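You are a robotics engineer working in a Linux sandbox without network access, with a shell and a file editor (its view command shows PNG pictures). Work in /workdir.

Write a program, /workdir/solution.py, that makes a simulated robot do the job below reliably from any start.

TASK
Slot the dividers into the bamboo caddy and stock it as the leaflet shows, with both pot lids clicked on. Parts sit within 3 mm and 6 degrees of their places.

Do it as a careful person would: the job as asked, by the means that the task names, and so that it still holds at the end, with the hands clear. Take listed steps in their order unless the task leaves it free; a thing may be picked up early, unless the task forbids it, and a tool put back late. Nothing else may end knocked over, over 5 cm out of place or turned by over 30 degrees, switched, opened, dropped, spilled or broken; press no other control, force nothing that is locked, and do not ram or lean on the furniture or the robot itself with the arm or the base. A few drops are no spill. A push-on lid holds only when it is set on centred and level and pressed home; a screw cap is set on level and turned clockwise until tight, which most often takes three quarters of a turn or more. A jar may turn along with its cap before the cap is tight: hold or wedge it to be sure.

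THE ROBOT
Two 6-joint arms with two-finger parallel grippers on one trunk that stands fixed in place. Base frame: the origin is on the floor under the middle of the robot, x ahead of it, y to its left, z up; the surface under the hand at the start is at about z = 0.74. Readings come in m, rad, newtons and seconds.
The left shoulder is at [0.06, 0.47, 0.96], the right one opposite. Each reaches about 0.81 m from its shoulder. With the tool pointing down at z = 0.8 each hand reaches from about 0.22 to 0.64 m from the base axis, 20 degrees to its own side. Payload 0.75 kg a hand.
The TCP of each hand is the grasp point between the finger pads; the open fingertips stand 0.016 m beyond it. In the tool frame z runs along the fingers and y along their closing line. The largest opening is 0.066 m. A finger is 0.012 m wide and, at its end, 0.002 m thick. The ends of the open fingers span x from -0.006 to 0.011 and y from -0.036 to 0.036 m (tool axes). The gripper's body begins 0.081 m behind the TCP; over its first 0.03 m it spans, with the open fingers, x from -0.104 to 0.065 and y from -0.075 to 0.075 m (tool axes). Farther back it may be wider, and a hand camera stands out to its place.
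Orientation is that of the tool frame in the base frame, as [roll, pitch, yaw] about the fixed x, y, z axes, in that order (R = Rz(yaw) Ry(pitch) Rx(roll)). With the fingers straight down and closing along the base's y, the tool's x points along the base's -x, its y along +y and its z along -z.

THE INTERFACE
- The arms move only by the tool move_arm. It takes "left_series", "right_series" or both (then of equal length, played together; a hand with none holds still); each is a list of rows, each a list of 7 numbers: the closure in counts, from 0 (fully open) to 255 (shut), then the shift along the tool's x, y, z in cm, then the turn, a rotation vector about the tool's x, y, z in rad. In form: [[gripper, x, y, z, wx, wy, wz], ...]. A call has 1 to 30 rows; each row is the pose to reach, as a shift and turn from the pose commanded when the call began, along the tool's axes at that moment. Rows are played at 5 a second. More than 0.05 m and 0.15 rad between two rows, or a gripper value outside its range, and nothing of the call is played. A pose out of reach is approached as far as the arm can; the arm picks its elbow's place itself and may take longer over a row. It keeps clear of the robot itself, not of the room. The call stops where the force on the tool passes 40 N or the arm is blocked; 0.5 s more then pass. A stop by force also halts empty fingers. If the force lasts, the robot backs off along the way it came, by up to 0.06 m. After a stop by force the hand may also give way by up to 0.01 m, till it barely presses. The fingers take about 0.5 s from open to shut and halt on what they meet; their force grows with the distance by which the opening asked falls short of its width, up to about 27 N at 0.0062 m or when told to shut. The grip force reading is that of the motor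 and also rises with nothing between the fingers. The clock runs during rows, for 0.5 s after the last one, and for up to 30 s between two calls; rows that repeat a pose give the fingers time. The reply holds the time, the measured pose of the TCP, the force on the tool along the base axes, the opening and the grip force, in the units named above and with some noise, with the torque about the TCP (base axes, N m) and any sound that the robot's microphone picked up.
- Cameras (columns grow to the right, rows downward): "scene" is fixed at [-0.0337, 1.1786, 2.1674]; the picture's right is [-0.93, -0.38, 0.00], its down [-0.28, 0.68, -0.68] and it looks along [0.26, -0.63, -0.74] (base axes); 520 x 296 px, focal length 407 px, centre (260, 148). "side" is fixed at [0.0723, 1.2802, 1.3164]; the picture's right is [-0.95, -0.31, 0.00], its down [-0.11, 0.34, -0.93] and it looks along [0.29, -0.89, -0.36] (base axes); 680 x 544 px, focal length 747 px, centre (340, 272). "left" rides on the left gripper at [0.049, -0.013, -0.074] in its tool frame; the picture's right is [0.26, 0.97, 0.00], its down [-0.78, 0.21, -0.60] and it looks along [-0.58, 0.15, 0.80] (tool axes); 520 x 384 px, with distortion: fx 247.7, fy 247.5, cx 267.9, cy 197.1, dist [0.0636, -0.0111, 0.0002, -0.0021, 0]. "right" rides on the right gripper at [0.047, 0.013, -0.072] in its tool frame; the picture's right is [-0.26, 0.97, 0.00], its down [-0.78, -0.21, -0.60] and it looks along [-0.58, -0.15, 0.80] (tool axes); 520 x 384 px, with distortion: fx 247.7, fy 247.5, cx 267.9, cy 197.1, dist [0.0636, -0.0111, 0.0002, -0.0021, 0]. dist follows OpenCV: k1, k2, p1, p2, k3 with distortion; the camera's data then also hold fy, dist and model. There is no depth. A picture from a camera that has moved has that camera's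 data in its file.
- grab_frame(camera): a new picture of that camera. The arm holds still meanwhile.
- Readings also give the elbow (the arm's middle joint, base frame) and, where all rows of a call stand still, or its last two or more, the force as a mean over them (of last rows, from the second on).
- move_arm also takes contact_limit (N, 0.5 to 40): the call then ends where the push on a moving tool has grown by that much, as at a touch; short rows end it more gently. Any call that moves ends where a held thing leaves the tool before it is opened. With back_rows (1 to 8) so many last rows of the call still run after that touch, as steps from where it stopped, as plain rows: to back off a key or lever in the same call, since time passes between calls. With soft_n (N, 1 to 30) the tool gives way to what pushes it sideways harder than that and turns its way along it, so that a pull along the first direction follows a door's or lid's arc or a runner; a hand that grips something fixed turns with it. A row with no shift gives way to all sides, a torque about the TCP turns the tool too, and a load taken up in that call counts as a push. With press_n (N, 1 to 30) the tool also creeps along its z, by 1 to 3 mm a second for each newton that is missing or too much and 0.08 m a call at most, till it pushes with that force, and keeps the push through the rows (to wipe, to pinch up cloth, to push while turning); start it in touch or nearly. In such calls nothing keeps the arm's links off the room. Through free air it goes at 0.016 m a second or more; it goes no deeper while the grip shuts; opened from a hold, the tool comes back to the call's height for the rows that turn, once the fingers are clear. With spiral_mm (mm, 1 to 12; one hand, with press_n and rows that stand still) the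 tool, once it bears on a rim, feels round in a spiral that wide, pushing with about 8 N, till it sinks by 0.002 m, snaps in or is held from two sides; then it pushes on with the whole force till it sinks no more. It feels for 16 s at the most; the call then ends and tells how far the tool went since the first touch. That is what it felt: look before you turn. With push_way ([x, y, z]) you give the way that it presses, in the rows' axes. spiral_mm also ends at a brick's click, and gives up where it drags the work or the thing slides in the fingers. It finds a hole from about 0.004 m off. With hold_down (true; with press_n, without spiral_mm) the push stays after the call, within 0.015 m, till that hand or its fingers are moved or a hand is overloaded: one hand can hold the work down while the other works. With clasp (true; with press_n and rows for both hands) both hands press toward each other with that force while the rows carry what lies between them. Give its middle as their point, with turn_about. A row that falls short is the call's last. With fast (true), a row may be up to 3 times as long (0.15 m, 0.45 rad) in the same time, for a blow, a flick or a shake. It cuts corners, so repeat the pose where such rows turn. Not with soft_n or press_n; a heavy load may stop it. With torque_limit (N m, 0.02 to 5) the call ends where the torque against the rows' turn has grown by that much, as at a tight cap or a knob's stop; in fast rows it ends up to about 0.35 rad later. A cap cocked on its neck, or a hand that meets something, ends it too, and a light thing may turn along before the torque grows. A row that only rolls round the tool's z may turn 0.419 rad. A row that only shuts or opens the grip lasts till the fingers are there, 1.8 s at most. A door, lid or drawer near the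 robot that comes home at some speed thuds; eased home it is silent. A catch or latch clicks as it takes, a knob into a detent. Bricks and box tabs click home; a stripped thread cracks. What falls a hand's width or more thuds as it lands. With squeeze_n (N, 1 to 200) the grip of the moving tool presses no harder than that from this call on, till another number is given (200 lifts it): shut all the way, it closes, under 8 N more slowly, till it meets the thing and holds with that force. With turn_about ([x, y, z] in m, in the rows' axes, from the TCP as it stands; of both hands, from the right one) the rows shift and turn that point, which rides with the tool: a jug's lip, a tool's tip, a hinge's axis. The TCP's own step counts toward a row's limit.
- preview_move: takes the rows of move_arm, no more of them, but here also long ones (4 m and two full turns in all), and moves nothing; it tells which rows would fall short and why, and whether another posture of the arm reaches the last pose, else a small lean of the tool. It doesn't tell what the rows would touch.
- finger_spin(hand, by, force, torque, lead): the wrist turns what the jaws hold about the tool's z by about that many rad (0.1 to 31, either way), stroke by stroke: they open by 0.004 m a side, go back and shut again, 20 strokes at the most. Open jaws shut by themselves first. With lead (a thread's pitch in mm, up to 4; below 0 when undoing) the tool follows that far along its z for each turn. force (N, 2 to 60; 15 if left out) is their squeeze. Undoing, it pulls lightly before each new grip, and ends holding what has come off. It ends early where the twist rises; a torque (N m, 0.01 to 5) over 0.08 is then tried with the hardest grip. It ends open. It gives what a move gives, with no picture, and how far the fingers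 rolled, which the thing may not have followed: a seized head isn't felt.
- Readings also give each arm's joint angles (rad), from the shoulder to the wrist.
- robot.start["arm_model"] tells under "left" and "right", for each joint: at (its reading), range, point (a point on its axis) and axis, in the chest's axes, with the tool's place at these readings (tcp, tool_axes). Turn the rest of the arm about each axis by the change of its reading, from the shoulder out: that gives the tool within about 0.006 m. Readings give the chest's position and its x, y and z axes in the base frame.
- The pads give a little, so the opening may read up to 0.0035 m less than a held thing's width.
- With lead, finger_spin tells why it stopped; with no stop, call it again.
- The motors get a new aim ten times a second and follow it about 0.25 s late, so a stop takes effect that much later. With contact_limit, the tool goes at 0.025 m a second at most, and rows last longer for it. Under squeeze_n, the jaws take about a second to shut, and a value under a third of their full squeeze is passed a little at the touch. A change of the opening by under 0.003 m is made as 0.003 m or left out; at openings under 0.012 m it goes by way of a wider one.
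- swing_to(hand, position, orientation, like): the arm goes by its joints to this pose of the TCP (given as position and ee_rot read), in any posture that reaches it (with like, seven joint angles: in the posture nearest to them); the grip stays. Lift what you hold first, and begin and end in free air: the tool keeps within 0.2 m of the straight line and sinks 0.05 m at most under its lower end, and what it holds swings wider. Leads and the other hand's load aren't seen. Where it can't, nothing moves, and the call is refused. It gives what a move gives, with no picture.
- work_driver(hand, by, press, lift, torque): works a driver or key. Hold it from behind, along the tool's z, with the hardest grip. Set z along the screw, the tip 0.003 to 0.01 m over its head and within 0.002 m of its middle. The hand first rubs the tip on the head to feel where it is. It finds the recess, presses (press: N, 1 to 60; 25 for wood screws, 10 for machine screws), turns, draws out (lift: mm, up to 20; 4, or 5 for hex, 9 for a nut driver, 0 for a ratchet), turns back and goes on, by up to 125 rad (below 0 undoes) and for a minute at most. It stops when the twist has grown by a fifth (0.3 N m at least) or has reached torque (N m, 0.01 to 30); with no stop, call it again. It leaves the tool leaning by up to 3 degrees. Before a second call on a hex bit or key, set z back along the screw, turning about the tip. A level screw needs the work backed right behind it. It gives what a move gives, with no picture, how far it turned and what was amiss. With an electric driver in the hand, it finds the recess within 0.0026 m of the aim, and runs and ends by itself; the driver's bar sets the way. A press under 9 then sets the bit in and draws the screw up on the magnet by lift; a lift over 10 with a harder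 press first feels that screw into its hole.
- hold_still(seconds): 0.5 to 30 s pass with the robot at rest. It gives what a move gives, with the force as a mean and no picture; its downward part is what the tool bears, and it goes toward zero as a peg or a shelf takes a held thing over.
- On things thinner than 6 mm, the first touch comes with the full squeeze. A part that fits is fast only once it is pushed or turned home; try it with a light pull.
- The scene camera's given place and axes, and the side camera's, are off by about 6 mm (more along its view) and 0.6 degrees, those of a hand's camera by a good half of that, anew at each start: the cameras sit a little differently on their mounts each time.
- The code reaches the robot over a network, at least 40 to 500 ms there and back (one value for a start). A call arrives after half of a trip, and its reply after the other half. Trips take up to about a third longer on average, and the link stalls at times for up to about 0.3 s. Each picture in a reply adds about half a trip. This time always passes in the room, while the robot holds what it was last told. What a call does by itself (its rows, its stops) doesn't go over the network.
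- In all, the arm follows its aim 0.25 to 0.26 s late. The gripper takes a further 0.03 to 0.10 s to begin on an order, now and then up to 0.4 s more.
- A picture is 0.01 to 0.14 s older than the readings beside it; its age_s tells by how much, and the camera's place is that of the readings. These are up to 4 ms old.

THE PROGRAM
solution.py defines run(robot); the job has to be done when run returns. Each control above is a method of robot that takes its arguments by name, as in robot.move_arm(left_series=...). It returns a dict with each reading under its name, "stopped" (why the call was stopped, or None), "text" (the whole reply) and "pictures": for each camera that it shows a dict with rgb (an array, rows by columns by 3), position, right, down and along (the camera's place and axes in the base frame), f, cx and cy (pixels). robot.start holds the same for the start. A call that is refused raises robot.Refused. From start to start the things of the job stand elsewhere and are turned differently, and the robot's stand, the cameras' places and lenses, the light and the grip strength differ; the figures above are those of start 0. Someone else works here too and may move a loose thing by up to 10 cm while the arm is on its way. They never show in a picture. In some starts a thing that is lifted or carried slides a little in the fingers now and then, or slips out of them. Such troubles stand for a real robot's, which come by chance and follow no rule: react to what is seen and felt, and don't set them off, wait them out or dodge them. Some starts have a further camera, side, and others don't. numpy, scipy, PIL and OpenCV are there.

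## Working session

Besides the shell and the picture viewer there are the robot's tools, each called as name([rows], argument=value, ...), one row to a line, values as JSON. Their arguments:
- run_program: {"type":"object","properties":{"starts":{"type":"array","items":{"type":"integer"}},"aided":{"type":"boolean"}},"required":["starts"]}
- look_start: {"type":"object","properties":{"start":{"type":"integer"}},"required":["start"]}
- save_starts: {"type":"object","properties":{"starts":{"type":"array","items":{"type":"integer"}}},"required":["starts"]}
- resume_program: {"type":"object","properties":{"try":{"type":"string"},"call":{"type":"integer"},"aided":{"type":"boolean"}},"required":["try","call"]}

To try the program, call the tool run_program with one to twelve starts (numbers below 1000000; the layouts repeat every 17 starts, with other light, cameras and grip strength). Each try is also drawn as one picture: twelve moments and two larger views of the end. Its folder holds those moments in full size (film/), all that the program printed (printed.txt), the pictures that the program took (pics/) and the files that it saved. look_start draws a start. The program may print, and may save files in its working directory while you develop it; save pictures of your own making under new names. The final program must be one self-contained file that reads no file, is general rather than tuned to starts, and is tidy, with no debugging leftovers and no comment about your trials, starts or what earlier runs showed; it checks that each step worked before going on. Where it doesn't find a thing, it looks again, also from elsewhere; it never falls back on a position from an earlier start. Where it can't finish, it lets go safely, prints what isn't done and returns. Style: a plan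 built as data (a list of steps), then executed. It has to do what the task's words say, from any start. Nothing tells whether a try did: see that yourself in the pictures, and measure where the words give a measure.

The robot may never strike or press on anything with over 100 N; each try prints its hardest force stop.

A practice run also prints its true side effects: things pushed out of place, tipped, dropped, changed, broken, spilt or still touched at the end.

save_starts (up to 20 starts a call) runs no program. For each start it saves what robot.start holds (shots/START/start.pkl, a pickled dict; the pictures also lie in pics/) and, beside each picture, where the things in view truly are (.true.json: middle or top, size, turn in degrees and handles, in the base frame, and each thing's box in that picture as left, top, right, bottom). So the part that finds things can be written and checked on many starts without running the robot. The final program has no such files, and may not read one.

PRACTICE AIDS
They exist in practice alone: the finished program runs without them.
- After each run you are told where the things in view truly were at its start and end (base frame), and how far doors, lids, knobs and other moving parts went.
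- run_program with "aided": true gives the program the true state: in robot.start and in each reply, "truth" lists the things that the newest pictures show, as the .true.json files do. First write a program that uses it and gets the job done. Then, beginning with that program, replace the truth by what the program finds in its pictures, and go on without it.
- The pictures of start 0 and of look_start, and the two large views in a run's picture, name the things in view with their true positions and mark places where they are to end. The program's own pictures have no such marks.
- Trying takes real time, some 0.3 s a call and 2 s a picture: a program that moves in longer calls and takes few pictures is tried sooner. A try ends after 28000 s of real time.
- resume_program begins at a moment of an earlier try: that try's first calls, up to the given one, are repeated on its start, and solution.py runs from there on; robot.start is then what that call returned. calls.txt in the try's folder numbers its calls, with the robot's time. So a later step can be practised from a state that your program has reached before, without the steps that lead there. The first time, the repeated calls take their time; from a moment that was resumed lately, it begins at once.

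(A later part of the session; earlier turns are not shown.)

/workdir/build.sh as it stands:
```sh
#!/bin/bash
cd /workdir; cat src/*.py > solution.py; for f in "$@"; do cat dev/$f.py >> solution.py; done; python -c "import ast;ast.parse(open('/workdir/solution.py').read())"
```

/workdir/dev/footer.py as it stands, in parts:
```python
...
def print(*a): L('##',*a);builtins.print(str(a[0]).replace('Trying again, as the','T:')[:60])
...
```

run_program(starts=[44,45,46,47,48,49,50,51,52,53,54,56], aided=false)

```text
start 44: the program ran to its end; ended at 2578 s after 1297 calls; force stops 0; side effects: none; picture: runs/025_start44/film.png
truly, at the start (base frame, m): bamboo caddy middle [0.379, -0.019, 0.762], turned -90.0 degrees; long divider middle [0.227, 0.028, 0.764], turned -97.0 degrees; short divider middle [0.246, 0.211, 0.764], turned -100.0 degrees; short divider middle [0.285, 0.204, 0.764], turned -100.0 degrees; short divider middle [0.325, 0.197, 0.764], turned -100.0 degrees; mini shampoo middle [0.578, -0.055, 0.785], turned 55.0 degrees; mini conditioner middle [0.523, 0.076, 0.785], turned -101.0 degrees; mini shower gel middle [0.238, -0.134, 0.785], turned -95.0 degrees; mini lotion middle [0.445, -0.215, 0.785], turned 65.0 degrees; swab pot middle [0.538, 0.163, 0.769], turned -127.0 degrees; cotton pad pot middle [0.438, 0.316, 0.769], turned 80.0 degrees; shower cap box middle [0.504, -0.39, 0.77], turned 171.0 degrees; bath cube box middle [0.48, -0.08, 0.77], turned -13.0 degrees; pot lid middle [0.251, 0.327, 0.754], turned -149.0 degrees; pot lid middle [0.428, 0.432, 0.754], turned -26.0 degrees; slotted rest middle [0.285, 0.204, 0.748], turned -100.0 degrees
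truly, at the end (base frame, m): bamboo caddy middle [0.383, -0.023, 0.762], turned -90.0 degrees; long divider middle [0.383, -0.023, 0.766], turned -90.0 degrees; short divider middle [0.383, -0.075, 0.766], turned -180.0 degrees; short divider middle [0.383, -0.023, 0.766], turned -180.0 degrees; short divider middle [0.383, 0.028, 0.766], turned -180.0 degrees; mini shampoo middle [0.409, 0.053, 0.793], turned 71.0 degrees; mini conditioner middle [0.408, 0.003, 0.793], turned -133.0 degrees; mini shower gel middle [0.409, -0.046, 0.793], turned -80.0 degrees; mini lotion middle [0.409, -0.099, 0.793], turned 65.0 degrees; swab pot middle [0.357, 0.053, 0.777], turned -151.0 degrees; cotton pad pot middle [0.358, -0.101, 0.777], turned 69.0 degrees; shower cap box middle [0.357, 0.001, 0.778], turned -180.0 degrees; bath cube box middle [0.357, -0.049, 0.778], turned 0.0 degrees; pot lid middle [0.357, 0.053, 0.813], turned -117.0 degrees; pot lid middle [0.358, -0.101, 0.813], turned -52.0 degrees; slotted rest middle [0.291, 0.202, 0.748], turned -99.0 degrees
Trying again, as the right arm was stopped: stopped in row 8 (right hand): the held thing left the tool; the commanded pose is now the measured one.
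Trying again, as the shower cap box isn't where it was put.
The caddy is stocked and both lids are clicked on.

start 45: the program ran to its end; ended at 1439 s after 761 calls; force stops 0; side effects: none; picture: runs/025_start45/film.png
truly, at the start (base frame, m): bamboo caddy middle [0.439, 0.055, 0.762], turned 96.0 degrees; long divider middle [0.297, 0.063, 0.764], turned -63.0 degrees; short divider middle [0.295, 0.36, 0.764], turned -91.0 degrees; short divider middle [0.335, 0.36, 0.764], turned -91.0 degrees; short divider middle [0.375, 0.359, 0.764], turned -91.0 degrees; mini shampoo middle [0.578, 0.029, 0.785], turned -113.0 degrees; mini conditioner middle [0.6, 0.13, 0.785], turned -23.0 degrees; mini shower gel middle [0.248, -0.198, 0.785], turned 174.0 degrees; mini lotion middle [0.466, -0.13, 0.785], turned -101.0 degrees; swab pot middle [0.38, 0.448, 0.769], turned 89.0 degrees; cotton pad pot middle [0.475, 0.381, 0.769], turned 107.0 degrees; shower cap box middle [0.379, -0.251, 0.77], turned 130.0 degrees; bath cube box middle [0.628, -0.293, 0.77], turned 106.0 degrees; pot lid middle [0.594, 0.219, 0.754], turned 120.0 degrees; pot lid middle [0.305, 0.489, 0.754], turned -21.0 degrees; slotted rest middle [0.335, 0.36, 0.748], turned -91.0 degrees
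truly, at the end (base frame, m): bamboo caddy middle [0.441, 0.05, 0.762], turned 97.0 degrees; long divider middle [0.44, 0.05, 0.766], turned -83.0 degrees; short divider middle [0.434, 0.101, 0.766], turned -173.0 degrees; short divider middle [0.44, 0.05, 0.766], turned -173.0 degrees; short divider middle [0.446, -0.001, 0.766], turned -173.0 degrees; mini shampoo middle [0.423, -0.029, 0.793], turned -151.0 degrees; mini conditioner middle [0.417, 0.021, 0.793], turned -32.0 degrees; mini shower gel middle [0.412, 0.073, 0.793], turned 157.0 degrees; mini lotion middle [0.407, 0.123, 0.793], turned -49.0 degrees; swab pot middle [0.474, -0.023, 0.777], turned 53.0 degrees; cotton pad pot middle [0.457, 0.129, 0.777], turned 85.0 degrees; shower cap box middle [0.467, 0.027, 0.778], turned -173.0 degrees; bath cube box middle [0.462, 0.077, 0.778], turned -172.0 degrees; pot lid middle [0.474, -0.023, 0.813], turned 114.0 degrees; pot lid middle [0.457, 0.129, 0.813], turned -121.0 degrees; slotted rest middle [0.336, 0.36, 0.748], turned -90.0 degrees
The caddy is stocked and both lids are clicked on.

start 46: the program ran to its end; ended at 1846 s after 926 calls; force stops 0; side effects: none; picture: runs/025_start46/film.png
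truly, at the start (base frame, m): bamboo caddy middle [0.473, -0.006, 0.762], turned -80.0 degrees; long divider middle [0.341, -0.002, 0.764], turned -90.0 degrees; short divider middle [0.375, 0.239, 0.764], turned -101.0 degrees; short divider middle [0.415, 0.231, 0.764], turned -101.0 degrees; short divider middle [0.454, 0.224, 0.764], turned -101.0 degrees; mini shampoo middle [0.284, -0.066, 0.785], turned 2.0 degrees; mini conditioner middle [0.45, -0.418, 0.785], turned -16.0 degrees; mini shower gel middle [0.407, -0.267, 0.785], turned -129.0 degrees; mini lotion middle [0.602, -0.216, 0.785], turned -87.0 degrees; swab pot middle [0.62, 0.225, 0.769], turned 122.0 degrees; cotton pad pot middle [0.585, 0.157, 0.769], turned 98.0 degrees; shower cap box middle [0.596, 0.021, 0.77], turned -179.0 degrees; bath cube box middle [0.339, -0.359, 0.77], turned -114.0 degrees; pot lid middle [0.324, 0.37, 0.754], turned -108.0 degrees; pot lid middle [0.477, 0.336, 0.754], turned 96.0 degrees; slotted rest middle [0.341, -0.002, 0.748], turned -90.0 degrees
truly, at the end (base frame, m): bamboo caddy middle [0.473, -0.004, 0.762], turned -79.0 degrees; long divider middle [0.474, -0.004, 0.766], turned -79.0 degrees; short divider middle [0.484, -0.054, 0.766], turned -169.0 degrees; short divider middle [0.474, -0.003, 0.766], turned -169.0 degrees; short divider middle [0.465, 0.046, 0.766], turned -169.0 degrees; mini shampoo middle [0.484, 0.077, 0.793], turned 31.0 degrees; mini conditioner middle [0.494, 0.027, 0.793], turned -6.0 degrees; mini shower gel middle [0.504, -0.023, 0.793], turned -152.0 degrees; mini lotion middle [0.512, -0.073, 0.793], turned -61.0 degrees; swab pot middle [0.435, 0.068, 0.777], turned 114.0 degrees; cotton pad pot middle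 [0.463, -0.083, 0.777], turned 91.0 degrees; shower cap box middle [0.443, 0.016, 0.778], turned 100.0 degrees; bath cube box middle [0.454, -0.033, 0.778], turned -169.0 degrees; pot lid middle [0.463, -0.083, 0.813], turned -101.0 degrees; pot lid middle [0.435, 0.068, 0.813], turned 43.0 degrees; slotted rest middle [0.413, 0.232, 0.748], turned -101.0 degrees
The caddy is stocked and both lids are clicked on.

start 47: the program ran to its end; ended at 2053 s after 969 calls; force stops 7, the hardest at 40 N; side effects: none; picture: runs/025_start47/film.png
truly, at the start (base frame, m): bamboo caddy middle [0.466, -0.084, 0.762], turned 102.0 degrees; long divider middle [0.274, -0.147, 0.764], turned -71.0 degrees; short divider middle [0.375, 0.217, 0.764], turned -114.0 degrees; short divider middle [0.411, 0.201, 0.764], turned -114.0 degrees; short divider middle [0.448, 0.184, 0.764], turned -114.0 degrees; mini shampoo middle [0.587, -0.081, 0.785], turned 89.0 degrees; mini conditioner middle [0.597, -0.171, 0.785], turned -156.0 degrees; mini shower gel middle [0.411, -0.43, 0.785], turned -11.0 degrees; mini lotion middle [0.42, -0.357, 0.785], turned -35.0 degrees; swab pot middle [0.337, 0.367, 0.769], turned 126.0 degrees; cotton pad pot middle [0.637, 0.205, 0.769], turned 95.0 degrees; shower cap box middle [0.604, -0.394, 0.77], turned -68.0 degrees; bath cube box middle [0.579, -0.261, 0.77], turned 30.0 degrees; pot lid middle [0.27, -0.005, 0.754], turned -80.0 degrees; pot lid middle [0.601, 0.07, 0.754], turned -166.0 degrees; slotted rest middle [0.274, -0.147, 0.748], turned -71.0 degrees
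truly, at the end (base frame, m): bamboo caddy middle [0.456, -0.084, 0.762], turned 97.0 degrees; long divider middle [0.455, -0.084, 0.766], turned -83.0 degrees; short divider middle [0.449, -0.033, 0.766], turned -173.0 degrees; short divider middle [0.455, -0.084, 0.766], turned -173.0 degrees; short divider middle [0.462, -0.134, 0.766], turned -173.0 degrees; mini shampoo middle [0.441, -0.162, 0.793], turned 9.0 degrees; mini conditioner middle [0.434, -0.111, 0.793], turned -101.0 degrees; mini shower gel middle [0.426, -0.061, 0.793], turned -3.0 degrees; mini lotion middle [0.42, -0.011, 0.793], turned -42.0 degrees; swab pot middle [0.491, -0.155, 0.777], turned 89.0 degrees; cotton pad pot middle [0.471, -0.004, 0.777], turned 74.0 degrees; shower cap box middle [0.484, -0.106, 0.778], turned 8.0 degrees; bath cube box middle [0.477, -0.055, 0.778], turned 97.0 degrees; pot lid middle [0.471, -0.004, 0.813], turned -103.0 degrees; pot lid middle [0.491, -0.155, 0.813], turned 173.0 degrees; slotted rest middle [0.409, 0.202, 0.748], turned -113.0 degrees
Trying again, as the left arm was stopped: stopped in row 10 (left hand): the force on the tool passed its limit at 40 N (the readings are from after the stop) (hand on the other arm); the commanded pose is now the measured one.
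Trying again, as the left arm was stopped: stopped in row 6 (left hand): the force on the tool passed its limit at 40 N (the readings are from after the stop); the commanded pose is now the measured one.
Trying again, as the left arm was stopped: stopped in row 9 (left hand): the force on the tool passed its limit at 40 N (the readings are from after the stop); the commanded pose is now the measured one.
Trying again, as the left arm was stopped: stopped in row 7 (left hand): the force on the tool passed its limit at 40 N (the readings are from after the stop); the commanded pose is now the measured one.
Trying again, as the left arm was stopped: stopped in row 4 (left hand): the force on the tool passed its limit at 40 N (the readings are from after the stop) (hand on the other arm); the commanded pose is now the measured one.
Trying again, as the left arm was stopped: stopped in row 8 (left hand): the force on the tool passed its limit at 40 N (the readings are from after the stop); the commanded pose is now the measured one.
Trying again, as the right arm was stopped: stopped in row 1 (right hand): the force on the tool passed its limit at 40 N (the readings are from after the stop); the commanded pose is now the measured one.
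Trying again, as the fingers missed the shampoo.
Trying again, as the fingers missed the shampoo.
The caddy is stocked and both lids are clicked on.

start 48: the program ran to its end; ended at 1719 s after 830 calls; force stops 0; side effects: none; picture: runs/025_start48/film.png
truly, at the start (base frame, m): bamboo caddy middle [0.403, 0.032, 0.762], turned 103.0 degrees; long divider middle [0.266, 0.134, 0.764], turned -100.0 degrees; short divider middle [0.213, 0.337, 0.764], turned -82.0 degrees; short divider middle [0.252, 0.342, 0.764], turned -82.0 degrees; short divider middle [0.292, 0.348, 0.764], turned -82.0 degrees; mini shampoo middle [0.427, -0.185, 0.785], turned 48.0 degrees; mini conditioner middle [0.486, -0.274, 0.785], turned -46.0 degrees; mini shower gel middle [0.53, -0.139, 0.785], turned -22.0 degrees; mini lotion middle [0.577, -0.035, 0.785], turned 16.0 degrees; swab pot middle [0.43, 0.283, 0.769], turned 146.0 degrees; cotton pad pot middle [0.48, 0.206, 0.769], turned -30.0 degrees; shower cap box middle [0.539, 0.124, 0.77], turned 66.0 degrees; bath cube box middle [0.257, -0.161, 0.77], turned 136.0 degrees; pot lid middle [0.559, 0.288, 0.754], turned 138.0 degrees; pot lid middle [0.383, 0.472, 0.754], turned -132.0 degrees; slotted rest middle [0.266, 0.134, 0.748], turned -100.0 degrees
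truly, at the end (base frame, m): bamboo caddy middle [0.403, 0.033, 0.762], turned 103.0 degrees; long divider middle [0.403, 0.033, 0.766], turned -77.0 degrees; short divider middle [0.391, 0.083, 0.766], turned -167.0 degrees; short divider middle [0.402, 0.033, 0.766], turned -167.0 degrees; short divider middle [0.414, -0.017, 0.766], turned -167.0 degrees; mini shampoo middle [0.396, -0.047, 0.793], turned 46.0 degrees; mini conditioner middle [0.383, 0.003, 0.793], turned -33.0 degrees; mini shower gel middle [0.372, 0.052, 0.793], turned 18.0 degrees; mini lotion middle [0.361, 0.102, 0.793], turned 15.0 degrees; swab pot middle [0.444, -0.035, 0.777], turned 141.0 degrees; cotton pad pot middle [0.41, 0.115, 0.777], turned -45.0 degrees; shower cap box middle [0.433, 0.014, 0.778], turned 103.0 degrees; bath cube box middle [0.421, 0.063, 0.778], turned 104.0 degrees; pot lid middle [0.444, -0.035, 0.813], turned 120.0 degrees; pot lid middle [0.41, 0.115, 0.813], turned 141.0 degrees; slotted rest middle [0.252, 0.342, 0.748], turned -82.0 degrees
Trying again, as the left arm was stopped: stopped in row 6 (left hand): the held thing left the tool; the commanded pose is now the measured one.
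Trying again, as the lid 2 isn't where it was.
The caddy is stocked and both lids are clicked on.

start 49: the program ran to its end; ended at 1337 s after 742 calls; force stops 0; side effects: none; picture: runs/025_start49/film.png
truly, at the start (base frame, m): bamboo caddy middle [0.516, -0.091, 0.762], turned 174.0 degrees; long divider middle [0.263, 0.076, 0.764], turned -87.0 degrees; short divider middle [0.253, 0.27, 0.764], turned -91.0 degrees; short divider middle [0.293, 0.269, 0.764], turned -91.0 degrees; short divider middle [0.333, 0.269, 0.764], turned -91.0 degrees; mini shampoo middle [0.281, -0.346, 0.785], turned 145.0 degrees; mini conditioner middle [0.431, -0.24, 0.785], turned -21.0 degrees; mini shower gel middle [0.661, -0.366, 0.785], turned -74.0 degrees; mini lotion middle [0.558, -0.26, 0.785], turned 149.0 degrees; swab pot middle [0.531, 0.084, 0.769], turned 54.0 degrees; cotton pad pot middle [0.583, 0.264, 0.769], turned -36.0 degrees; shower cap box middle [0.302, -0.166, 0.77], turned -145.0 degrees; bath cube box middle [0.37, 0.038, 0.77], turned -111.0 degrees; pot lid middle [0.386, 0.42, 0.754], turned 10.0 degrees; pot lid middle [0.573, 0.171, 0.754], turned 69.0 degrees; slotted rest middle [0.293, 0.269, 0.748], turned -91.0 degrees
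truly, at the end (base frame, m): bamboo caddy middle [0.516, -0.091, 0.762], turned 175.0 degrees; long divider middle [0.516, -0.092, 0.766], turned 175.0 degrees; short divider middle [0.465, -0.087, 0.766], turned -95.0 degrees; short divider middle [0.516, -0.092, 0.766], turned -95.0 degrees; short divider middle [0.567, -0.096, 0.766], turned -95.0 degrees; mini shampoo middle [0.59, -0.124, 0.793], turned 95.0 degrees; mini conditioner middle [0.539, -0.119, 0.793], turned 21.0 degrees; mini shower gel middle [0.487, -0.114, 0.793], turned -64.0 degrees; mini lotion middle [0.437, -0.109, 0.793], turned 158.0 degrees; swab pot middle [0.594, -0.072, 0.777], turned 5.0 degrees; cotton pad pot middle [0.441, -0.058, 0.777], turned -100.0 degrees; shower cap box middle [0.545, -0.069, 0.778], turned 174.0 degrees; bath cube box middle [0.492, -0.063, 0.778], turned -95.0 degrees; pot lid middle [0.441, -0.058, 0.813], turned 7.0 degrees; pot lid middle [0.594, -0.072, 0.813], turned 34.0 degrees; slotted rest middle [0.297, 0.269, 0.748], turned -91.0 degrees
The caddy is stocked and both lids are clicked on.

start 50: the program ran to its end; ended at 1657 s after 782 calls; force stops 0; side effects: none; picture: runs/025_start50/film.png
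truly, at the start (base frame, m): bamboo caddy middle [0.519, 0.114, 0.762], turned 110.0 degrees; long divider middle [0.342, 0.086, 0.764], turned -92.0 degrees; short divider middle [0.288, 0.308, 0.764], turned -99.0 degrees; short divider middle [0.328, 0.301, 0.764], turned -99.0 degrees; short divider middle [0.367, 0.295, 0.764], turned -99.0 degrees; mini shampoo middle [0.423, -0.168, 0.785], turned -166.0 degrees; mini conditioner middle [0.538, -0.192, 0.785], turned -1.0 degrees; mini shower gel middle [0.611, -0.062, 0.785], turned 20.0 degrees; mini lotion middle [0.424, -0.071, 0.785], turned -24.0 degrees; swab pot middle [0.388, 0.193, 0.769], turned 166.0 degrees; cotton pad pot middle [0.439, 0.284, 0.769], turned 158.0 degrees; shower cap box middle [0.354, -0.128, 0.77], turned 19.0 degrees; bath cube box middle [0.319, -0.246, 0.77], turned 47.0 degrees; pot lid middle [0.482, 0.378, 0.754], turned 95.0 degrees; pot lid middle [0.442, 0.498, 0.754], turned 40.0 degrees; slotted rest middle [0.328, 0.301, 0.748], turned -99.0 degrees
truly, at the end (base frame, m): bamboo caddy middle [0.517, 0.115, 0.762], turned 110.0 degrees; long divider middle [0.517, 0.115, 0.766], turned -70.0 degrees; short divider middle [0.499, 0.163, 0.766], turned -160.0 degrees; short divider middle [0.517, 0.115, 0.766], turned -160.0 degrees; short divider middle [0.534, 0.068, 0.766], turned -160.0 degrees; mini shampoo middle [0.518, 0.035, 0.793], turned 169.0 degrees; mini conditioner middle [0.501, 0.083, 0.793], turned 35.0 degrees; mini shower gel middle [0.484, 0.131, 0.793], turned 39.0 degrees; mini lotion middle [0.467, 0.179, 0.793], turned -37.0 degrees; swab pot middle [0.566, 0.052, 0.777], turned -155.0 degrees; cotton pad pot middle [0.514, 0.195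, 0.777], turned 174.0 degrees; shower cap box middle [0.549, 0.099, 0.778], turned 19.0 degrees; bath cube box middle [0.533, 0.148, 0.778], turned 109.0 degrees; pot lid middle [0.566, 0.052, 0.813], turned 105.0 degrees; pot lid middle [0.514, 0.195, 0.813], turned -30.0 degrees; slotted rest middle [0.327, 0.302, 0.748], turned -99.0 degrees
The caddy is stocked and both lids are clicked on.

start 51: the program ran to its end; ended at 1465 s after 800 calls; force stops 0; side effects: none; picture: runs/025_start51/film.png
truly, at the start (base frame, m): bamboo caddy middle [0.489, 0.038, 0.762], turned 99.0 degrees; long divider middle [0.291, 0.063, 0.764], turned -89.0 degrees; short divider middle [0.28, 0.272, 0.764], turned -121.0 degrees; short divider middle [0.314, 0.251, 0.764], turned -121.0 degrees; short divider middle [0.349, 0.231, 0.764], turned -121.0 degrees; mini shampoo middle [0.395, -0.171, 0.785], turned 46.0 degrees; mini conditioner middle [0.519, -0.362, 0.785], turned 123.0 degrees; mini shower gel middle [0.42, -0.313, 0.785], turned -63.0 degrees; mini lotion middle [0.492, -0.219, 0.785], turned 17.0 degrees; swab pot middle [0.308, 0.453, 0.769], turned 145.0 degrees; cotton pad pot middle [0.542, 0.272, 0.769], turned -177.0 degrees; shower cap box middle [0.357, -0.003, 0.77], turned -101.0 degrees; bath cube box middle [0.337, -0.358, 0.77], turned 175.0 degrees; pot lid middle [0.485, 0.474, 0.754], turned -179.0 degrees; pot lid middle [0.369, 0.365, 0.754], turned 98.0 degrees; slotted rest middle [0.291, 0.063, 0.748], turned -89.0 degrees
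truly, at the end (base frame, m): bamboo caddy middle [0.491, 0.036, 0.762], turned 100.0 degrees; long divider middle [0.49, 0.035, 0.766], turned -80.0 degrees; short divider middle [0.482, 0.086, 0.766], turned -170.0 degrees; short divider middle [0.491, 0.035, 0.766], turned -170.0 degrees; short divider middle [0.499, -0.014, 0.766], turned -170.0 degrees; mini shampoo middle [0.478, -0.044, 0.793], turned 72.0 degrees; mini conditioner middle [0.469, 0.007, 0.793], turned 133.0 degrees; mini shower gel middle [0.461, 0.058, 0.793], turned -8.0 degrees; mini lotion middle [0.452, 0.105, 0.793], turned 57.0 degrees; swab pot middle [0.529, -0.035, 0.777], turned 51.0 degrees; cotton pad pot middle [0.503, 0.115, 0.777], turned 173.0 degrees; shower cap box middle [0.52, 0.016, 0.778], turned -80.0 degrees; bath cube box middle [0.51, 0.066, 0.778], turned -172.0 degrees; pot lid middle [0.503, 0.115, 0.813], turned 114.0 degrees; pot lid middle [0.529, -0.035, 0.813], turned 112.0 degrees; slotted rest middle [0.316, 0.25, 0.748], turned -120.0 degrees
The caddy is stocked and both lids are clicked on.

start 52: the program ran to its end; ended at 1467 s after 797 calls; force stops 0; side effects: none; picture: runs/025_start52/film.png
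truly, at the start (base frame, m): bamboo caddy middle [0.458, 0.058, 0.762], turned -91.0 degrees; long divider middle [0.304, -0.049, 0.764], turned -101.0 degrees; short divider middle [0.277, 0.262, 0.764], turned -97.0 degrees; short divider middle [0.317, 0.257, 0.764], turned -97.0 degrees; short divider middle [0.356, 0.253, 0.764], turned -97.0 degrees; mini shampoo middle [0.329, -0.314, 0.785], turned -31.0 degrees; mini conditioner middle [0.416, -0.132, 0.785], turned -26.0 degrees; mini shower gel middle [0.438, -0.224, 0.785], turned -50.0 degrees; mini lotion middle [0.473, -0.3, 0.785], turned -109.0 degrees; swab pot middle [0.57, 0.277, 0.769], turned 96.0 degrees; cotton pad pot middle [0.608, 0.074, 0.769], turned -112.0 degrees; shower cap box middle [0.308, -0.207, 0.77], turned -60.0 degrees; bath cube box middle [0.496, -0.161, 0.77], turned 176.0 degrees; pot lid middle [0.513, 0.498, 0.754], turned -77.0 degrees; pot lid middle [0.443, 0.413, 0.754], turned 130.0 degrees; slotted rest middle [0.317, 0.257, 0.748], turned -97.0 degrees
truly, at the end (base frame, m): bamboo caddy middle [0.46, 0.058, 0.762], turned -91.0 degrees; long divider middle [0.46, 0.058, 0.766], turned -91.0 degrees; short divider middle [0.459, 0.007, 0.766], turned 179.0 degrees; short divider middle [0.46, 0.057, 0.766], turned 179.0 degrees; short divider middle [0.461, 0.108, 0.766], turned 179.0 degrees; mini shampoo middle [0.486, 0.134, 0.793], turned -2.0 degrees; mini conditioner middle [0.485, 0.082, 0.793], turned 33.0 degrees; mini shower gel middle [0.485, 0.033, 0.793], turned -66.0 degrees; mini lotion middle [0.483, -0.019, 0.793], turned -110.0 degrees; swab pot middle [0.435, 0.134, 0.777], turned 65.0 degrees; cotton pad pot middle [0.434, -0.018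, 0.777], turned -157.0 degrees; shower cap box middle [0.434, 0.083, 0.778], turned -91.0 degrees; bath cube box middle [0.434, 0.033, 0.778], turned 179.0 degrees; pot lid middle [0.434, -0.018, 0.813], turned -92.0 degrees; pot lid middle [0.435, 0.134, 0.813], turned 133.0 degrees; slotted rest middle [0.315, 0.258, 0.748], turned -97.0 degrees
Trying again, as the shower cap box isn't where it was.
The caddy is stocked and both lids are clicked on.

start 53: the program ran to its end; ended at 1655 s after 824 calls; force stops 0; side effects: none; picture: runs/025_start53/film.png
truly, at the start (base frame, m): bamboo caddy middle [0.327, -0.036, 0.762], turned 90.0 degrees; long divider middle [0.213, -0.028, 0.764], turned -86.0 degrees; short divider middle [0.239, 0.172, 0.764], turned -106.0 degrees; short divider middle [0.278, 0.161, 0.764], turned -106.0 degrees; short divider middle [0.316, 0.15, 0.764], turned -106.0 degrees; mini shampoo middle [0.206, -0.173, 0.785], turned -157.0 degrees; mini conditioner middle [0.479, -0.235, 0.785], turned -17.0 degrees; mini shower gel middle [0.328, -0.426, 0.785], turned -161.0 degrees; mini lotion middle [0.28, -0.237, 0.785], turned -170.0 degrees; swab pot middle [0.506, 0.373, 0.769], turned 62.0 degrees; cotton pad pot middle [0.333, 0.411, 0.769], turned 93.0 degrees; shower cap box middle [0.506, -0.104, 0.77], turned 121.0 degrees; bath cube box middle [0.353, -0.205, 0.77], turned 30.0 degrees; pot lid middle [0.414, 0.21, 0.754], turned -16.0 degrees; pot lid middle [0.509, 0.092, 0.754], turned -112.0 degrees; slotted rest middle [0.278, 0.161, 0.748], turned -106.0 degrees
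truly, at the end (base frame, m): bamboo caddy middle [0.329, -0.033, 0.762], turned 90.0 degrees; long divider middle [0.329, -0.033, 0.766], turned -90.0 degrees; short divider middle [0.329, 0.018, 0.766], turned -180.0 degrees; short divider middle [0.329, -0.034, 0.766], turned -179.0 degrees; short divider middle [0.329, -0.084, 0.766], turned -180.0 degrees; mini shampoo middle [0.303, -0.111, 0.793], turned 173.0 degrees; mini conditioner middle [0.303, -0.058, 0.793], turned 13.0 degrees; mini shower gel middle [0.304, -0.008, 0.793], turned -80.0 degrees; mini lotion middle [0.302, 0.044, 0.793], turned 159.0 degrees; swab pot middle [0.355, -0.11, 0.777], turned 20.0 degrees; cotton pad pot middle [0.353, 0.044, 0.777], turned 60.0 degrees; shower cap box middle [0.354, -0.058, 0.778], turned -180.0 degrees; bath cube box middle [0.354, -0.006, 0.778], turned 1.0 degrees; pot lid middle [0.353, 0.044, 0.813], turned -65.0 degrees; pot lid middle [0.355, -0.11, 0.813], turned -118.0 degrees
Trying again, as the right arm was stopped: stopped in row 9 (right hand): the held thing left the tool; the commanded pose is now the measured one.
Trying again, as the shower cap box isn't where it was.
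The caddy is stocked and both lids are clicked on.

start 54: the program ran to its end; ended at 2914 s after 1473 calls; force stops 1, the hardest at 40 N; side effects: none; picture: runs/025_start54/film.png
truly, at the start (base frame, m): bamboo caddy middle [0.528, -0.021, 0.762], turned 81.0 degrees; long divider middle [0.314, 0.016, 0.764], turned -84.0 degrees; short divider middle [0.311, 0.238, 0.764], turned -83.0 degrees; short divider middle [0.35, 0.243, 0.764], turned -83.0 degrees; short divider middle [0.39, 0.248, 0.764], turned -83.0 degrees; mini shampoo middle [0.389, -0.202, 0.785], turned -69.0 degrees; mini conditioner middle [0.326, -0.346, 0.785], turned 145.0 degrees; mini shower gel middle [0.569, -0.222, 0.785], turned 31.0 degrees; mini lotion middle [0.451, -0.294, 0.785], turned 92.0 degrees; swab pot middle [0.487, 0.37, 0.769], turned 171.0 degrees; cotton pad pot middle [0.556, 0.192, 0.769], turned 146.0 degrees; shower cap box middle [0.369, -0.101, 0.77], turned -147.0 degrees; bath cube box middle [0.478, -0.208, 0.77], turned -46.0 degrees; pot lid middle [0.395, 0.043, 0.754], turned 18.0 degrees; pot lid middle [0.636, 0.292, 0.754], turned 52.0 degrees; slotted rest middle [0.314, 0.016, 0.748], turned -84.0 degrees
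truly, at the end (base frame, m): bamboo caddy middle [0.537, -0.02, 0.762], turned 81.0 degrees; long divider middle [0.536, -0.02, 0.766], turned -99.0 degrees; short divider middle [0.544, 0.031, 0.766], turned 171.0 degrees; short divider middle [0.536, -0.019, 0.766], turned 171.0 degrees; short divider middle [0.528, -0.07, 0.766], turned 171.0 degrees; mini shampoo middle [0.499, -0.091, 0.793], turned -90.0 degrees; mini conditioner middle [0.507, -0.041, 0.793], turned 137.0 degrees; mini shower gel middle [0.514, 0.01, 0.793], turned 36.0 degrees; mini lotion middle [0.522, 0.06, 0.793], turned 100.0 degrees; swab pot middle [0.549, -0.098, 0.777], turned 97.0 degrees; cotton pad pot middle [0.573, 0.052, 0.777], turned 108.0 degrees; shower cap box middle [0.558, -0.048, 0.778], turned 172.0 degrees; bath cube box middle [0.565, 0.003, 0.778], turned -99.0 degrees; pot lid middle [0.549, -0.098, 0.813], turned -3.0 degrees; pot lid middle [0.573, 0.052, 0.813], turned 17.0 degrees; slotted rest middle [0.351, 0.241, 0.748], turned -84.0 degrees
Trying again, as the short divider 3 doesn't go in.
Trying again, as the left arm was stopped: stopped in row 8 (left hand): the force on the tool passed its limit at 40 N (the readings are from after the stop); the commanded pose is now the measured one.
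Trying again, as the short divider 3 doesn't go in.
Trying again, as the left arm was stopped: stopped in row 4 (left hand): the held thing left the tool; the commanded pose is now the measured one.
Trying again, as the left arm was stopped: stopped in row 5 (left hand): the held thing left the tool; the commanded pose is now the measured one.
Trying again, as the bath cube box sticks on its way down.
The caddy is stocked and both lids are clicked on.

start 56: the program ran to its end; ended at 1476 s after 761 calls; force stops 0; side effects: none; picture: runs/025_start56/film.png
truly, at the start (base frame, m): bamboo caddy middle [0.41, 0.08, 0.762], turned -90.0 degrees; long divider middle [0.218, 0.014, 0.764], turned -82.0 degrees; short divider middle [0.249, 0.365, 0.764], turned -116.0 degrees; short divider middle [0.285, 0.348, 0.764], turned -116.0 degrees; short divider middle [0.321, 0.33, 0.764], turned -116.0 degrees; mini shampoo middle [0.314, -0.335, 0.785], turned -9.0 degrees; mini conditioner middle [0.369, -0.077, 0.785], turned -70.0 degrees; mini shower gel middle [0.518, 0.047, 0.785], turned 13.0 degrees; mini lotion middle [0.441, -0.14, 0.785], turned 171.0 degrees; swab pot middle [0.539, 0.155, 0.769], turned 53.0 degrees; cotton pad pot middle [0.29, 0.15, 0.769], turned -83.0 degrees; shower cap box middle [0.507, -0.065, 0.77], turned -179.0 degrees; bath cube box middle [0.397, -0.221, 0.77], turned 85.0 degrees; pot lid middle [0.476, 0.31, 0.754], turned 150.0 degrees; pot lid middle [0.536, 0.233, 0.754], turned 176.0 degrees; slotted rest middle [0.285, 0.348, 0.748], turned -116.0 degrees
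truly, at the end (base frame, m): bamboo caddy middle [0.41, 0.079, 0.762], turned -90.0 degrees; long divider middle [0.41, 0.079, 0.766], turned -90.0 degrees; short divider middle [0.411, 0.028, 0.766], turned -180.0 degrees; short divider middle [0.411, 0.079, 0.766], turned -180.0 degrees; short divider middle [0.411, 0.13, 0.766], turned -180.0 degrees; mini shampoo middle [0.436, 0.155, 0.793], turned 81.0 degrees; mini conditioner middle [0.437, 0.105, 0.793], turned -85.0 degrees; mini shower gel middle [0.437, 0.055, 0.793], turned -16.0 degrees; mini lotion middle [0.437, 0.002, 0.793], turned 170.0 degrees; swab pot middle [0.385, 0.156, 0.777], turned 53.0 degrees; cotton pad pot middle [0.385, 0.004, 0.777], turned -112.0 degrees; shower cap box middle [0.384, 0.104, 0.778], turned -180.0 degrees; bath cube box middle [0.386, 0.054, 0.778], turned 90.0 degrees; pot lid middle [0.385, 0.004, 0.813], turned 106.0 degrees; pot lid middle [0.385, 0.156, 0.813], turned 175.0 degrees; slotted rest middle [0.289, 0.346, 0.748], turned -116.0 degrees
Trying again, as the shower cap box isn't where it was.
The caddy is stocked and both lids are clicked on.
```

```bash
cd /workdir; ls runs/025_start47 runs/025_start47/film; ls runs/025_start47/pics | head -5;  ls runs/025_start47/pics | wc -l; grep -l "at the end" -r runs/025_start47 | head; grep -n -i "stop" runs/025_start47/calls.txt | cut -c1-220; head -5 runs/025_start47/calls.txt | cut -c1-200
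```

```text
runs/025_start47:
calls.txt
film
film.png
pics
printed.txt
solution.py

runs/025_start47/film:
00_0s.png
01_57s.png
02_116s.png
03_191s.png
04_303s.png
05_472s.png
06_726s.png
07_949s.png
08_1178s.png
09_1378s.png
10_1696s.png
11_2053s.png
000_left.json
000_left.png
000_right.json
000_right.png
000_scene.json
486
1 1.1 s swing_to
2 2.3 s swing_to
3 6.7 s move_arm
4 10.4 s move_arm
5 10.8 s grab_frame
```

View /workdir/runs/025_start47/film.png

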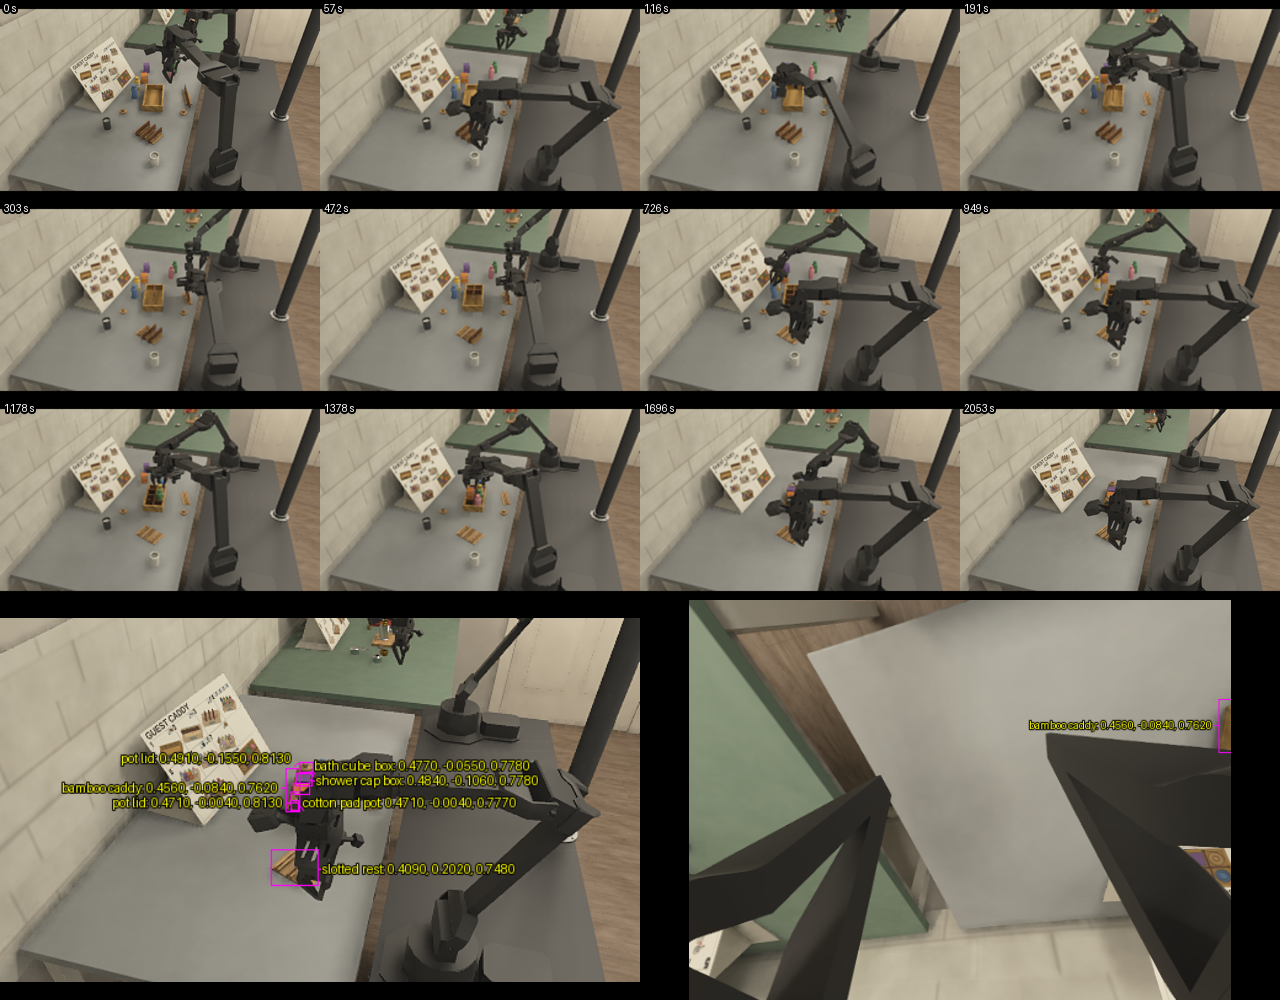

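```bash
cd /workdir; cat > dev/ev.py <<'EOF'
import sys,numpy as np
# start: caddy x y yaw; 3 short x y; shampoo cond gel lotion swab pad capbox cube (x y each), box yaws
for l in sys.stdin:
    v=np.array(l.split(),float)
    if not len(v): continue
    c,yaw,S,P,B=v[1:3],np.radians(v[3]),v[4:10].reshape(3,2),v[10:26].reshape(8,2),v[26:28]
    W=np.array([(-76.5,25.5),(-25.5,25.5),(25.5,25.5),(76.5,25.5),(-76.5,-25.5),(76.5,-25.5),(-25.5,-25.5),(25.5,-25.5)])
    R=np.array([[np.cos(yaw),-np.sin(yaw)],[np.sin(yaw),np.cos(yaw)]])
    e=np.hypot(*((P-c)@R-W).T);s=(S-c)@R;s=s[np.argsort(s[:,0])]-[(-51,0),(0,0),(51,0)]
    print(int(v[0]),'div',np.hypot(*s.T).round(1),'items',e.round(1),'box yaw',(B-v[3]+45)%90-45)
EOF
python dev/ev.py <<'EOF'
44 383 -23 -90 383 -75 383 -23 383 28 409 53 408 3 409 -46 409 -99 357 53 358 -101 357 1 357 -49 -180 0
45 441 50 97 434 101 440 50 446 -1 423 -29 417 21 412 73 407 123 474 -23 457 129 467 27 462 77 -173 -172
46 473 -4 -79 484 -54 474 -3 465 46 484 77 494 27 504 -23 512 -73 435 68 463 -83 443 16 454 -33 100 -169
47 456 -84 97 449 -33 455 -84 462 -134 441 -162 434 -111 426 -61 420 -11 491 -155 471 -4 484 -106 477 -55 8 97
48 403 33 103 391 83 402 33 414 -17 396 -47 383 3 372 52 361 102 444 -35 410 115 433 14 421 63 103 104
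49 516 -91 175 465 -87 516 -92 567 -96 590 -124 539 -119 487 -114 437 -109 594 -72 441 -58 545 -69 492 -63 174 -95
50 517 115 110 499 163 517 115 534 68 518 35 501 83 484 131 467 179 566 52 514 195 549 99 533 148 19 109
51 491 36 100 482 86 491 35 499 -14 478 -44 469 7 461 58 452 105 529 -35 503 115 520 16 510 66 -80 -172
52 460 58 -91 459 7 460 57 461 108 486 134 485 82 485 33 483 -19 435 134 434 -18 434 83 434 33 -91 179
53 329 -33 90 329 18 329 -34 329 -84 303 -111 303 -58 304 -8 302 44 355 -110 353 44 354 -58 354 -6 -180 1
54 537 -20 81 544 31 536 -19 528 -70 499 -91 507 -41 514 10 522 60 549 -98 573 52 558 -48 565 3 172 -99
56 410 79 -90 411 28 411 79 411 130 436 155 437 105 437 55 437 2 385 156 385 4 384 104 386 54 -180 90
EOF
cp solution.py /tmp/solution_025.py; ./build.sh footer
```

```text
44 div [0. 0. 1.] items [0.7 0.7 2.5 0.7 0.7 1.6 1.6 0.7] box yaw [0. 0.]
45 div [1.3 1.  0.9] items [2.  1.9 1.  0.7 1.6 0.  2.5 1.9] box yaw [0. 1.]
46 div [1.7 1.4 1.3] items [1.2 1.4 1.6 1.4 2.4 1.1 0.2 1.5] box yaw [-1.  0.]
47 div [0.7 1.  0.9] items [1.4 1.4 1.8 1.4 1.9 1.4 0.5 1.3] box yaw [1. 0.]
48 div [0.6 1.  0.6] items [0.7 1.1 0.4 0.2 1.3 1.8 0.6 1.3] box yaw [0. 1.]
49 div [0.6 1.  0.5] items [0.9 0.4 1.4 0.9 0.5 1.4 1.8 0.9] box yaw [-1.  0.]
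50 div [1.  0.  0.6] items [1.3 1.  0.8 0.8 1.1 1.  1.  0.8] box yaw [-1. -1.]
51 div [0.9 1.  0.3] items [1.2 1.4 1.4 2.  0.4 0.8 0.9 1.7] box yaw [ 0. -2.]
52 div [1.  1.  0.1] items [0.8 1.4 0.9 1.2 1.3 0.8 1.3 0.1] box yaw [0. 0.]
53 div [0. 1. 0.] items [1.6 0.7 0.7 1.6 0.7 1.6 0.7 1.6] box yaw [0. 1.]
54 div [1.1 1.4 1.2] items [1.  0.8 2.  1.8 2.  1.2 1.2 2.2] box yaw [1. 0.]
56 div [1. 1. 1.] items [0.7 1.6 2.1 1.6 0.7 1.6 0.7 1.6] box yaw [0. 0.]
```

run_program(starts=[47,54], aided=true)

```text
start 47: the program ran to its end; ended at 396 s after 182 calls; force stops 2, the hardest at 40 N; side effects: none; picture: runs/026_start47/film.png
truly, at the start (base frame, m): bamboo caddy middle [0.466, -0.084, 0.762], turned 102.0 degrees; long divider middle [0.274, -0.147, 0.764], turned -71.0 degrees; short divider middle [0.375, 0.217, 0.764], turned -114.0 degrees; short divider middle [0.411, 0.201, 0.764], turned -114.0 degrees; short divider middle [0.448, 0.184, 0.764], turned -114.0 degrees; mini shampoo middle [0.587, -0.081, 0.785], turned 89.0 degrees; mini conditioner middle [0.597, -0.171, 0.785], turned -156.0 degrees; mini shower gel middle [0.411, -0.43, 0.785], turned -11.0 degrees; mini lotion middle [0.42, -0.357, 0.785], turned -35.0 degrees; swab pot middle [0.337, 0.367, 0.769], turned 126.0 degrees; cotton pad pot middle [0.637, 0.205, 0.769], turned 95.0 degrees; shower cap box middle [0.604, -0.394, 0.77], turned -68.0 degrees; bath cube box middle [0.579, -0.261, 0.77], turned 30.0 degrees; pot lid middle [0.27, -0.005, 0.754], turned -80.0 degrees; pot lid middle [0.601, 0.07, 0.754], turned -166.0 degrees; slotted rest middle [0.274, -0.147, 0.748], turned -71.0 degrees
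truly, at the end (base frame, m): bamboo caddy middle [0.465, -0.084, 0.762], turned 102.0 degrees; long divider middle [0.465, -0.084, 0.766], turned -78.0 degrees; short divider middle [0.374, 0.217, 0.764], turned -113.0 degrees; short divider middle [0.411, 0.201, 0.764], turned -113.0 degrees; short divider middle [0.277, -0.153, 0.764], turned -71.0 degrees; mini shampoo middle [0.587, -0.081, 0.785], turned 89.0 degrees; mini conditioner middle [0.597, -0.171, 0.785], turned -156.0 degrees; mini shower gel middle [0.411, -0.43, 0.785], turned -11.0 degrees; mini lotion middle [0.42, -0.357, 0.785], turned -35.0 degrees; swab pot middle [0.337, 0.367, 0.769], turned 126.0 degrees; cotton pad pot middle [0.637, 0.205, 0.769], turned 95.0 degrees; shower cap box middle [0.604, -0.394, 0.77], turned -68.0 degrees; bath cube box middle [0.579, -0.261, 0.77], turned 30.0 degrees; pot lid middle [0.27, -0.005, 0.754], turned -80.0 degrees; pot lid middle [0.601, 0.07, 0.754], turned -166.0 degrees; slotted rest middle [0.277, -0.152, 0.748], turned -71.0 degrees
T: left arm was stopped: stopped in row 5 (left hand): the f
Stopping, as the left arm refused: it found no way there; no
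The left hand stays where it is, as the left arm was stopped
Not done: short divider on the caddy, short divider on the c
calls 181 clock 395.8 cpu 44 wall 257

start 54: the program ran to its end; ended at 1721 s after 880 calls; force stops 0; side effects: none; picture: runs/026_start54/film.png
truly, at the start (base frame, m): bamboo caddy middle [0.528, -0.021, 0.762], turned 81.0 degrees; long divider middle [0.314, 0.016, 0.764], turned -84.0 degrees; short divider middle [0.311, 0.238, 0.764], turned -83.0 degrees; short divider middle [0.35, 0.243, 0.764], turned -83.0 degrees; short divider middle [0.39, 0.248, 0.764], turned -83.0 degrees; mini shampoo middle [0.389, -0.202, 0.785], turned -69.0 degrees; mini conditioner middle [0.326, -0.346, 0.785], turned 145.0 degrees; mini shower gel middle [0.569, -0.222, 0.785], turned 31.0 degrees; mini lotion middle [0.451, -0.294, 0.785], turned 92.0 degrees; swab pot middle [0.487, 0.37, 0.769], turned 171.0 degrees; cotton pad pot middle [0.556, 0.192, 0.769], turned 146.0 degrees; shower cap box middle [0.369, -0.101, 0.77], turned -147.0 degrees; bath cube box middle [0.478, -0.208, 0.77], turned -46.0 degrees; pot lid middle [0.395, 0.043, 0.754], turned 18.0 degrees; pot lid middle [0.636, 0.292, 0.754], turned 52.0 degrees; slotted rest middle [0.314, 0.016, 0.748], turned -84.0 degrees
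truly, at the end (base frame, m): bamboo caddy middle [0.535, -0.015, 0.762], turned 81.0 degrees; long divider middle [0.534, -0.015, 0.766], turned -99.0 degrees; short divider middle [0.543, 0.035, 0.766], turned 171.0 degrees; short divider middle [0.534, -0.015, 0.766], turned 171.0 degrees; short divider middle [0.527, -0.066, 0.766], turned 171.0 degrees; mini shampoo middle [0.497, -0.086, 0.793], turned -92.0 degrees; mini conditioner middle [0.505, -0.035, 0.793], turned 136.0 degrees; mini shower gel middle [0.513, 0.015, 0.793], turned 33.0 degrees; mini lotion middle [0.521, 0.065, 0.793], turned 130.0 degrees; swab pot middle [0.548, -0.095, 0.777], turned 133.0 degrees; cotton pad pot middle [0.572, 0.056, 0.777], turned 102.0 degrees; shower cap box middle [0.556, -0.044, 0.778], turned 171.0 degrees; bath cube box middle [0.562, 0.006, 0.778], turned -99.0 degrees; pot lid middle [0.548, -0.095, 0.813], turned -4.0 degrees; pot lid middle [0.572, 0.056, 0.813], turned 18.0 degrees; slotted rest middle [0.346, 0.243, 0.748], turned -84.0 degrees
T: long divider doesn't go in.
True 0.1/1.5 0.9/1.7 0.8/1.1 0.4/0.6 0.3/0.4 1.5/2.1 1.0/0.9 1.1/0.8
The caddy is stocked and both lids are clicked on.
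calls 880 clock 1720.6 cpu 122 wall 1137
```

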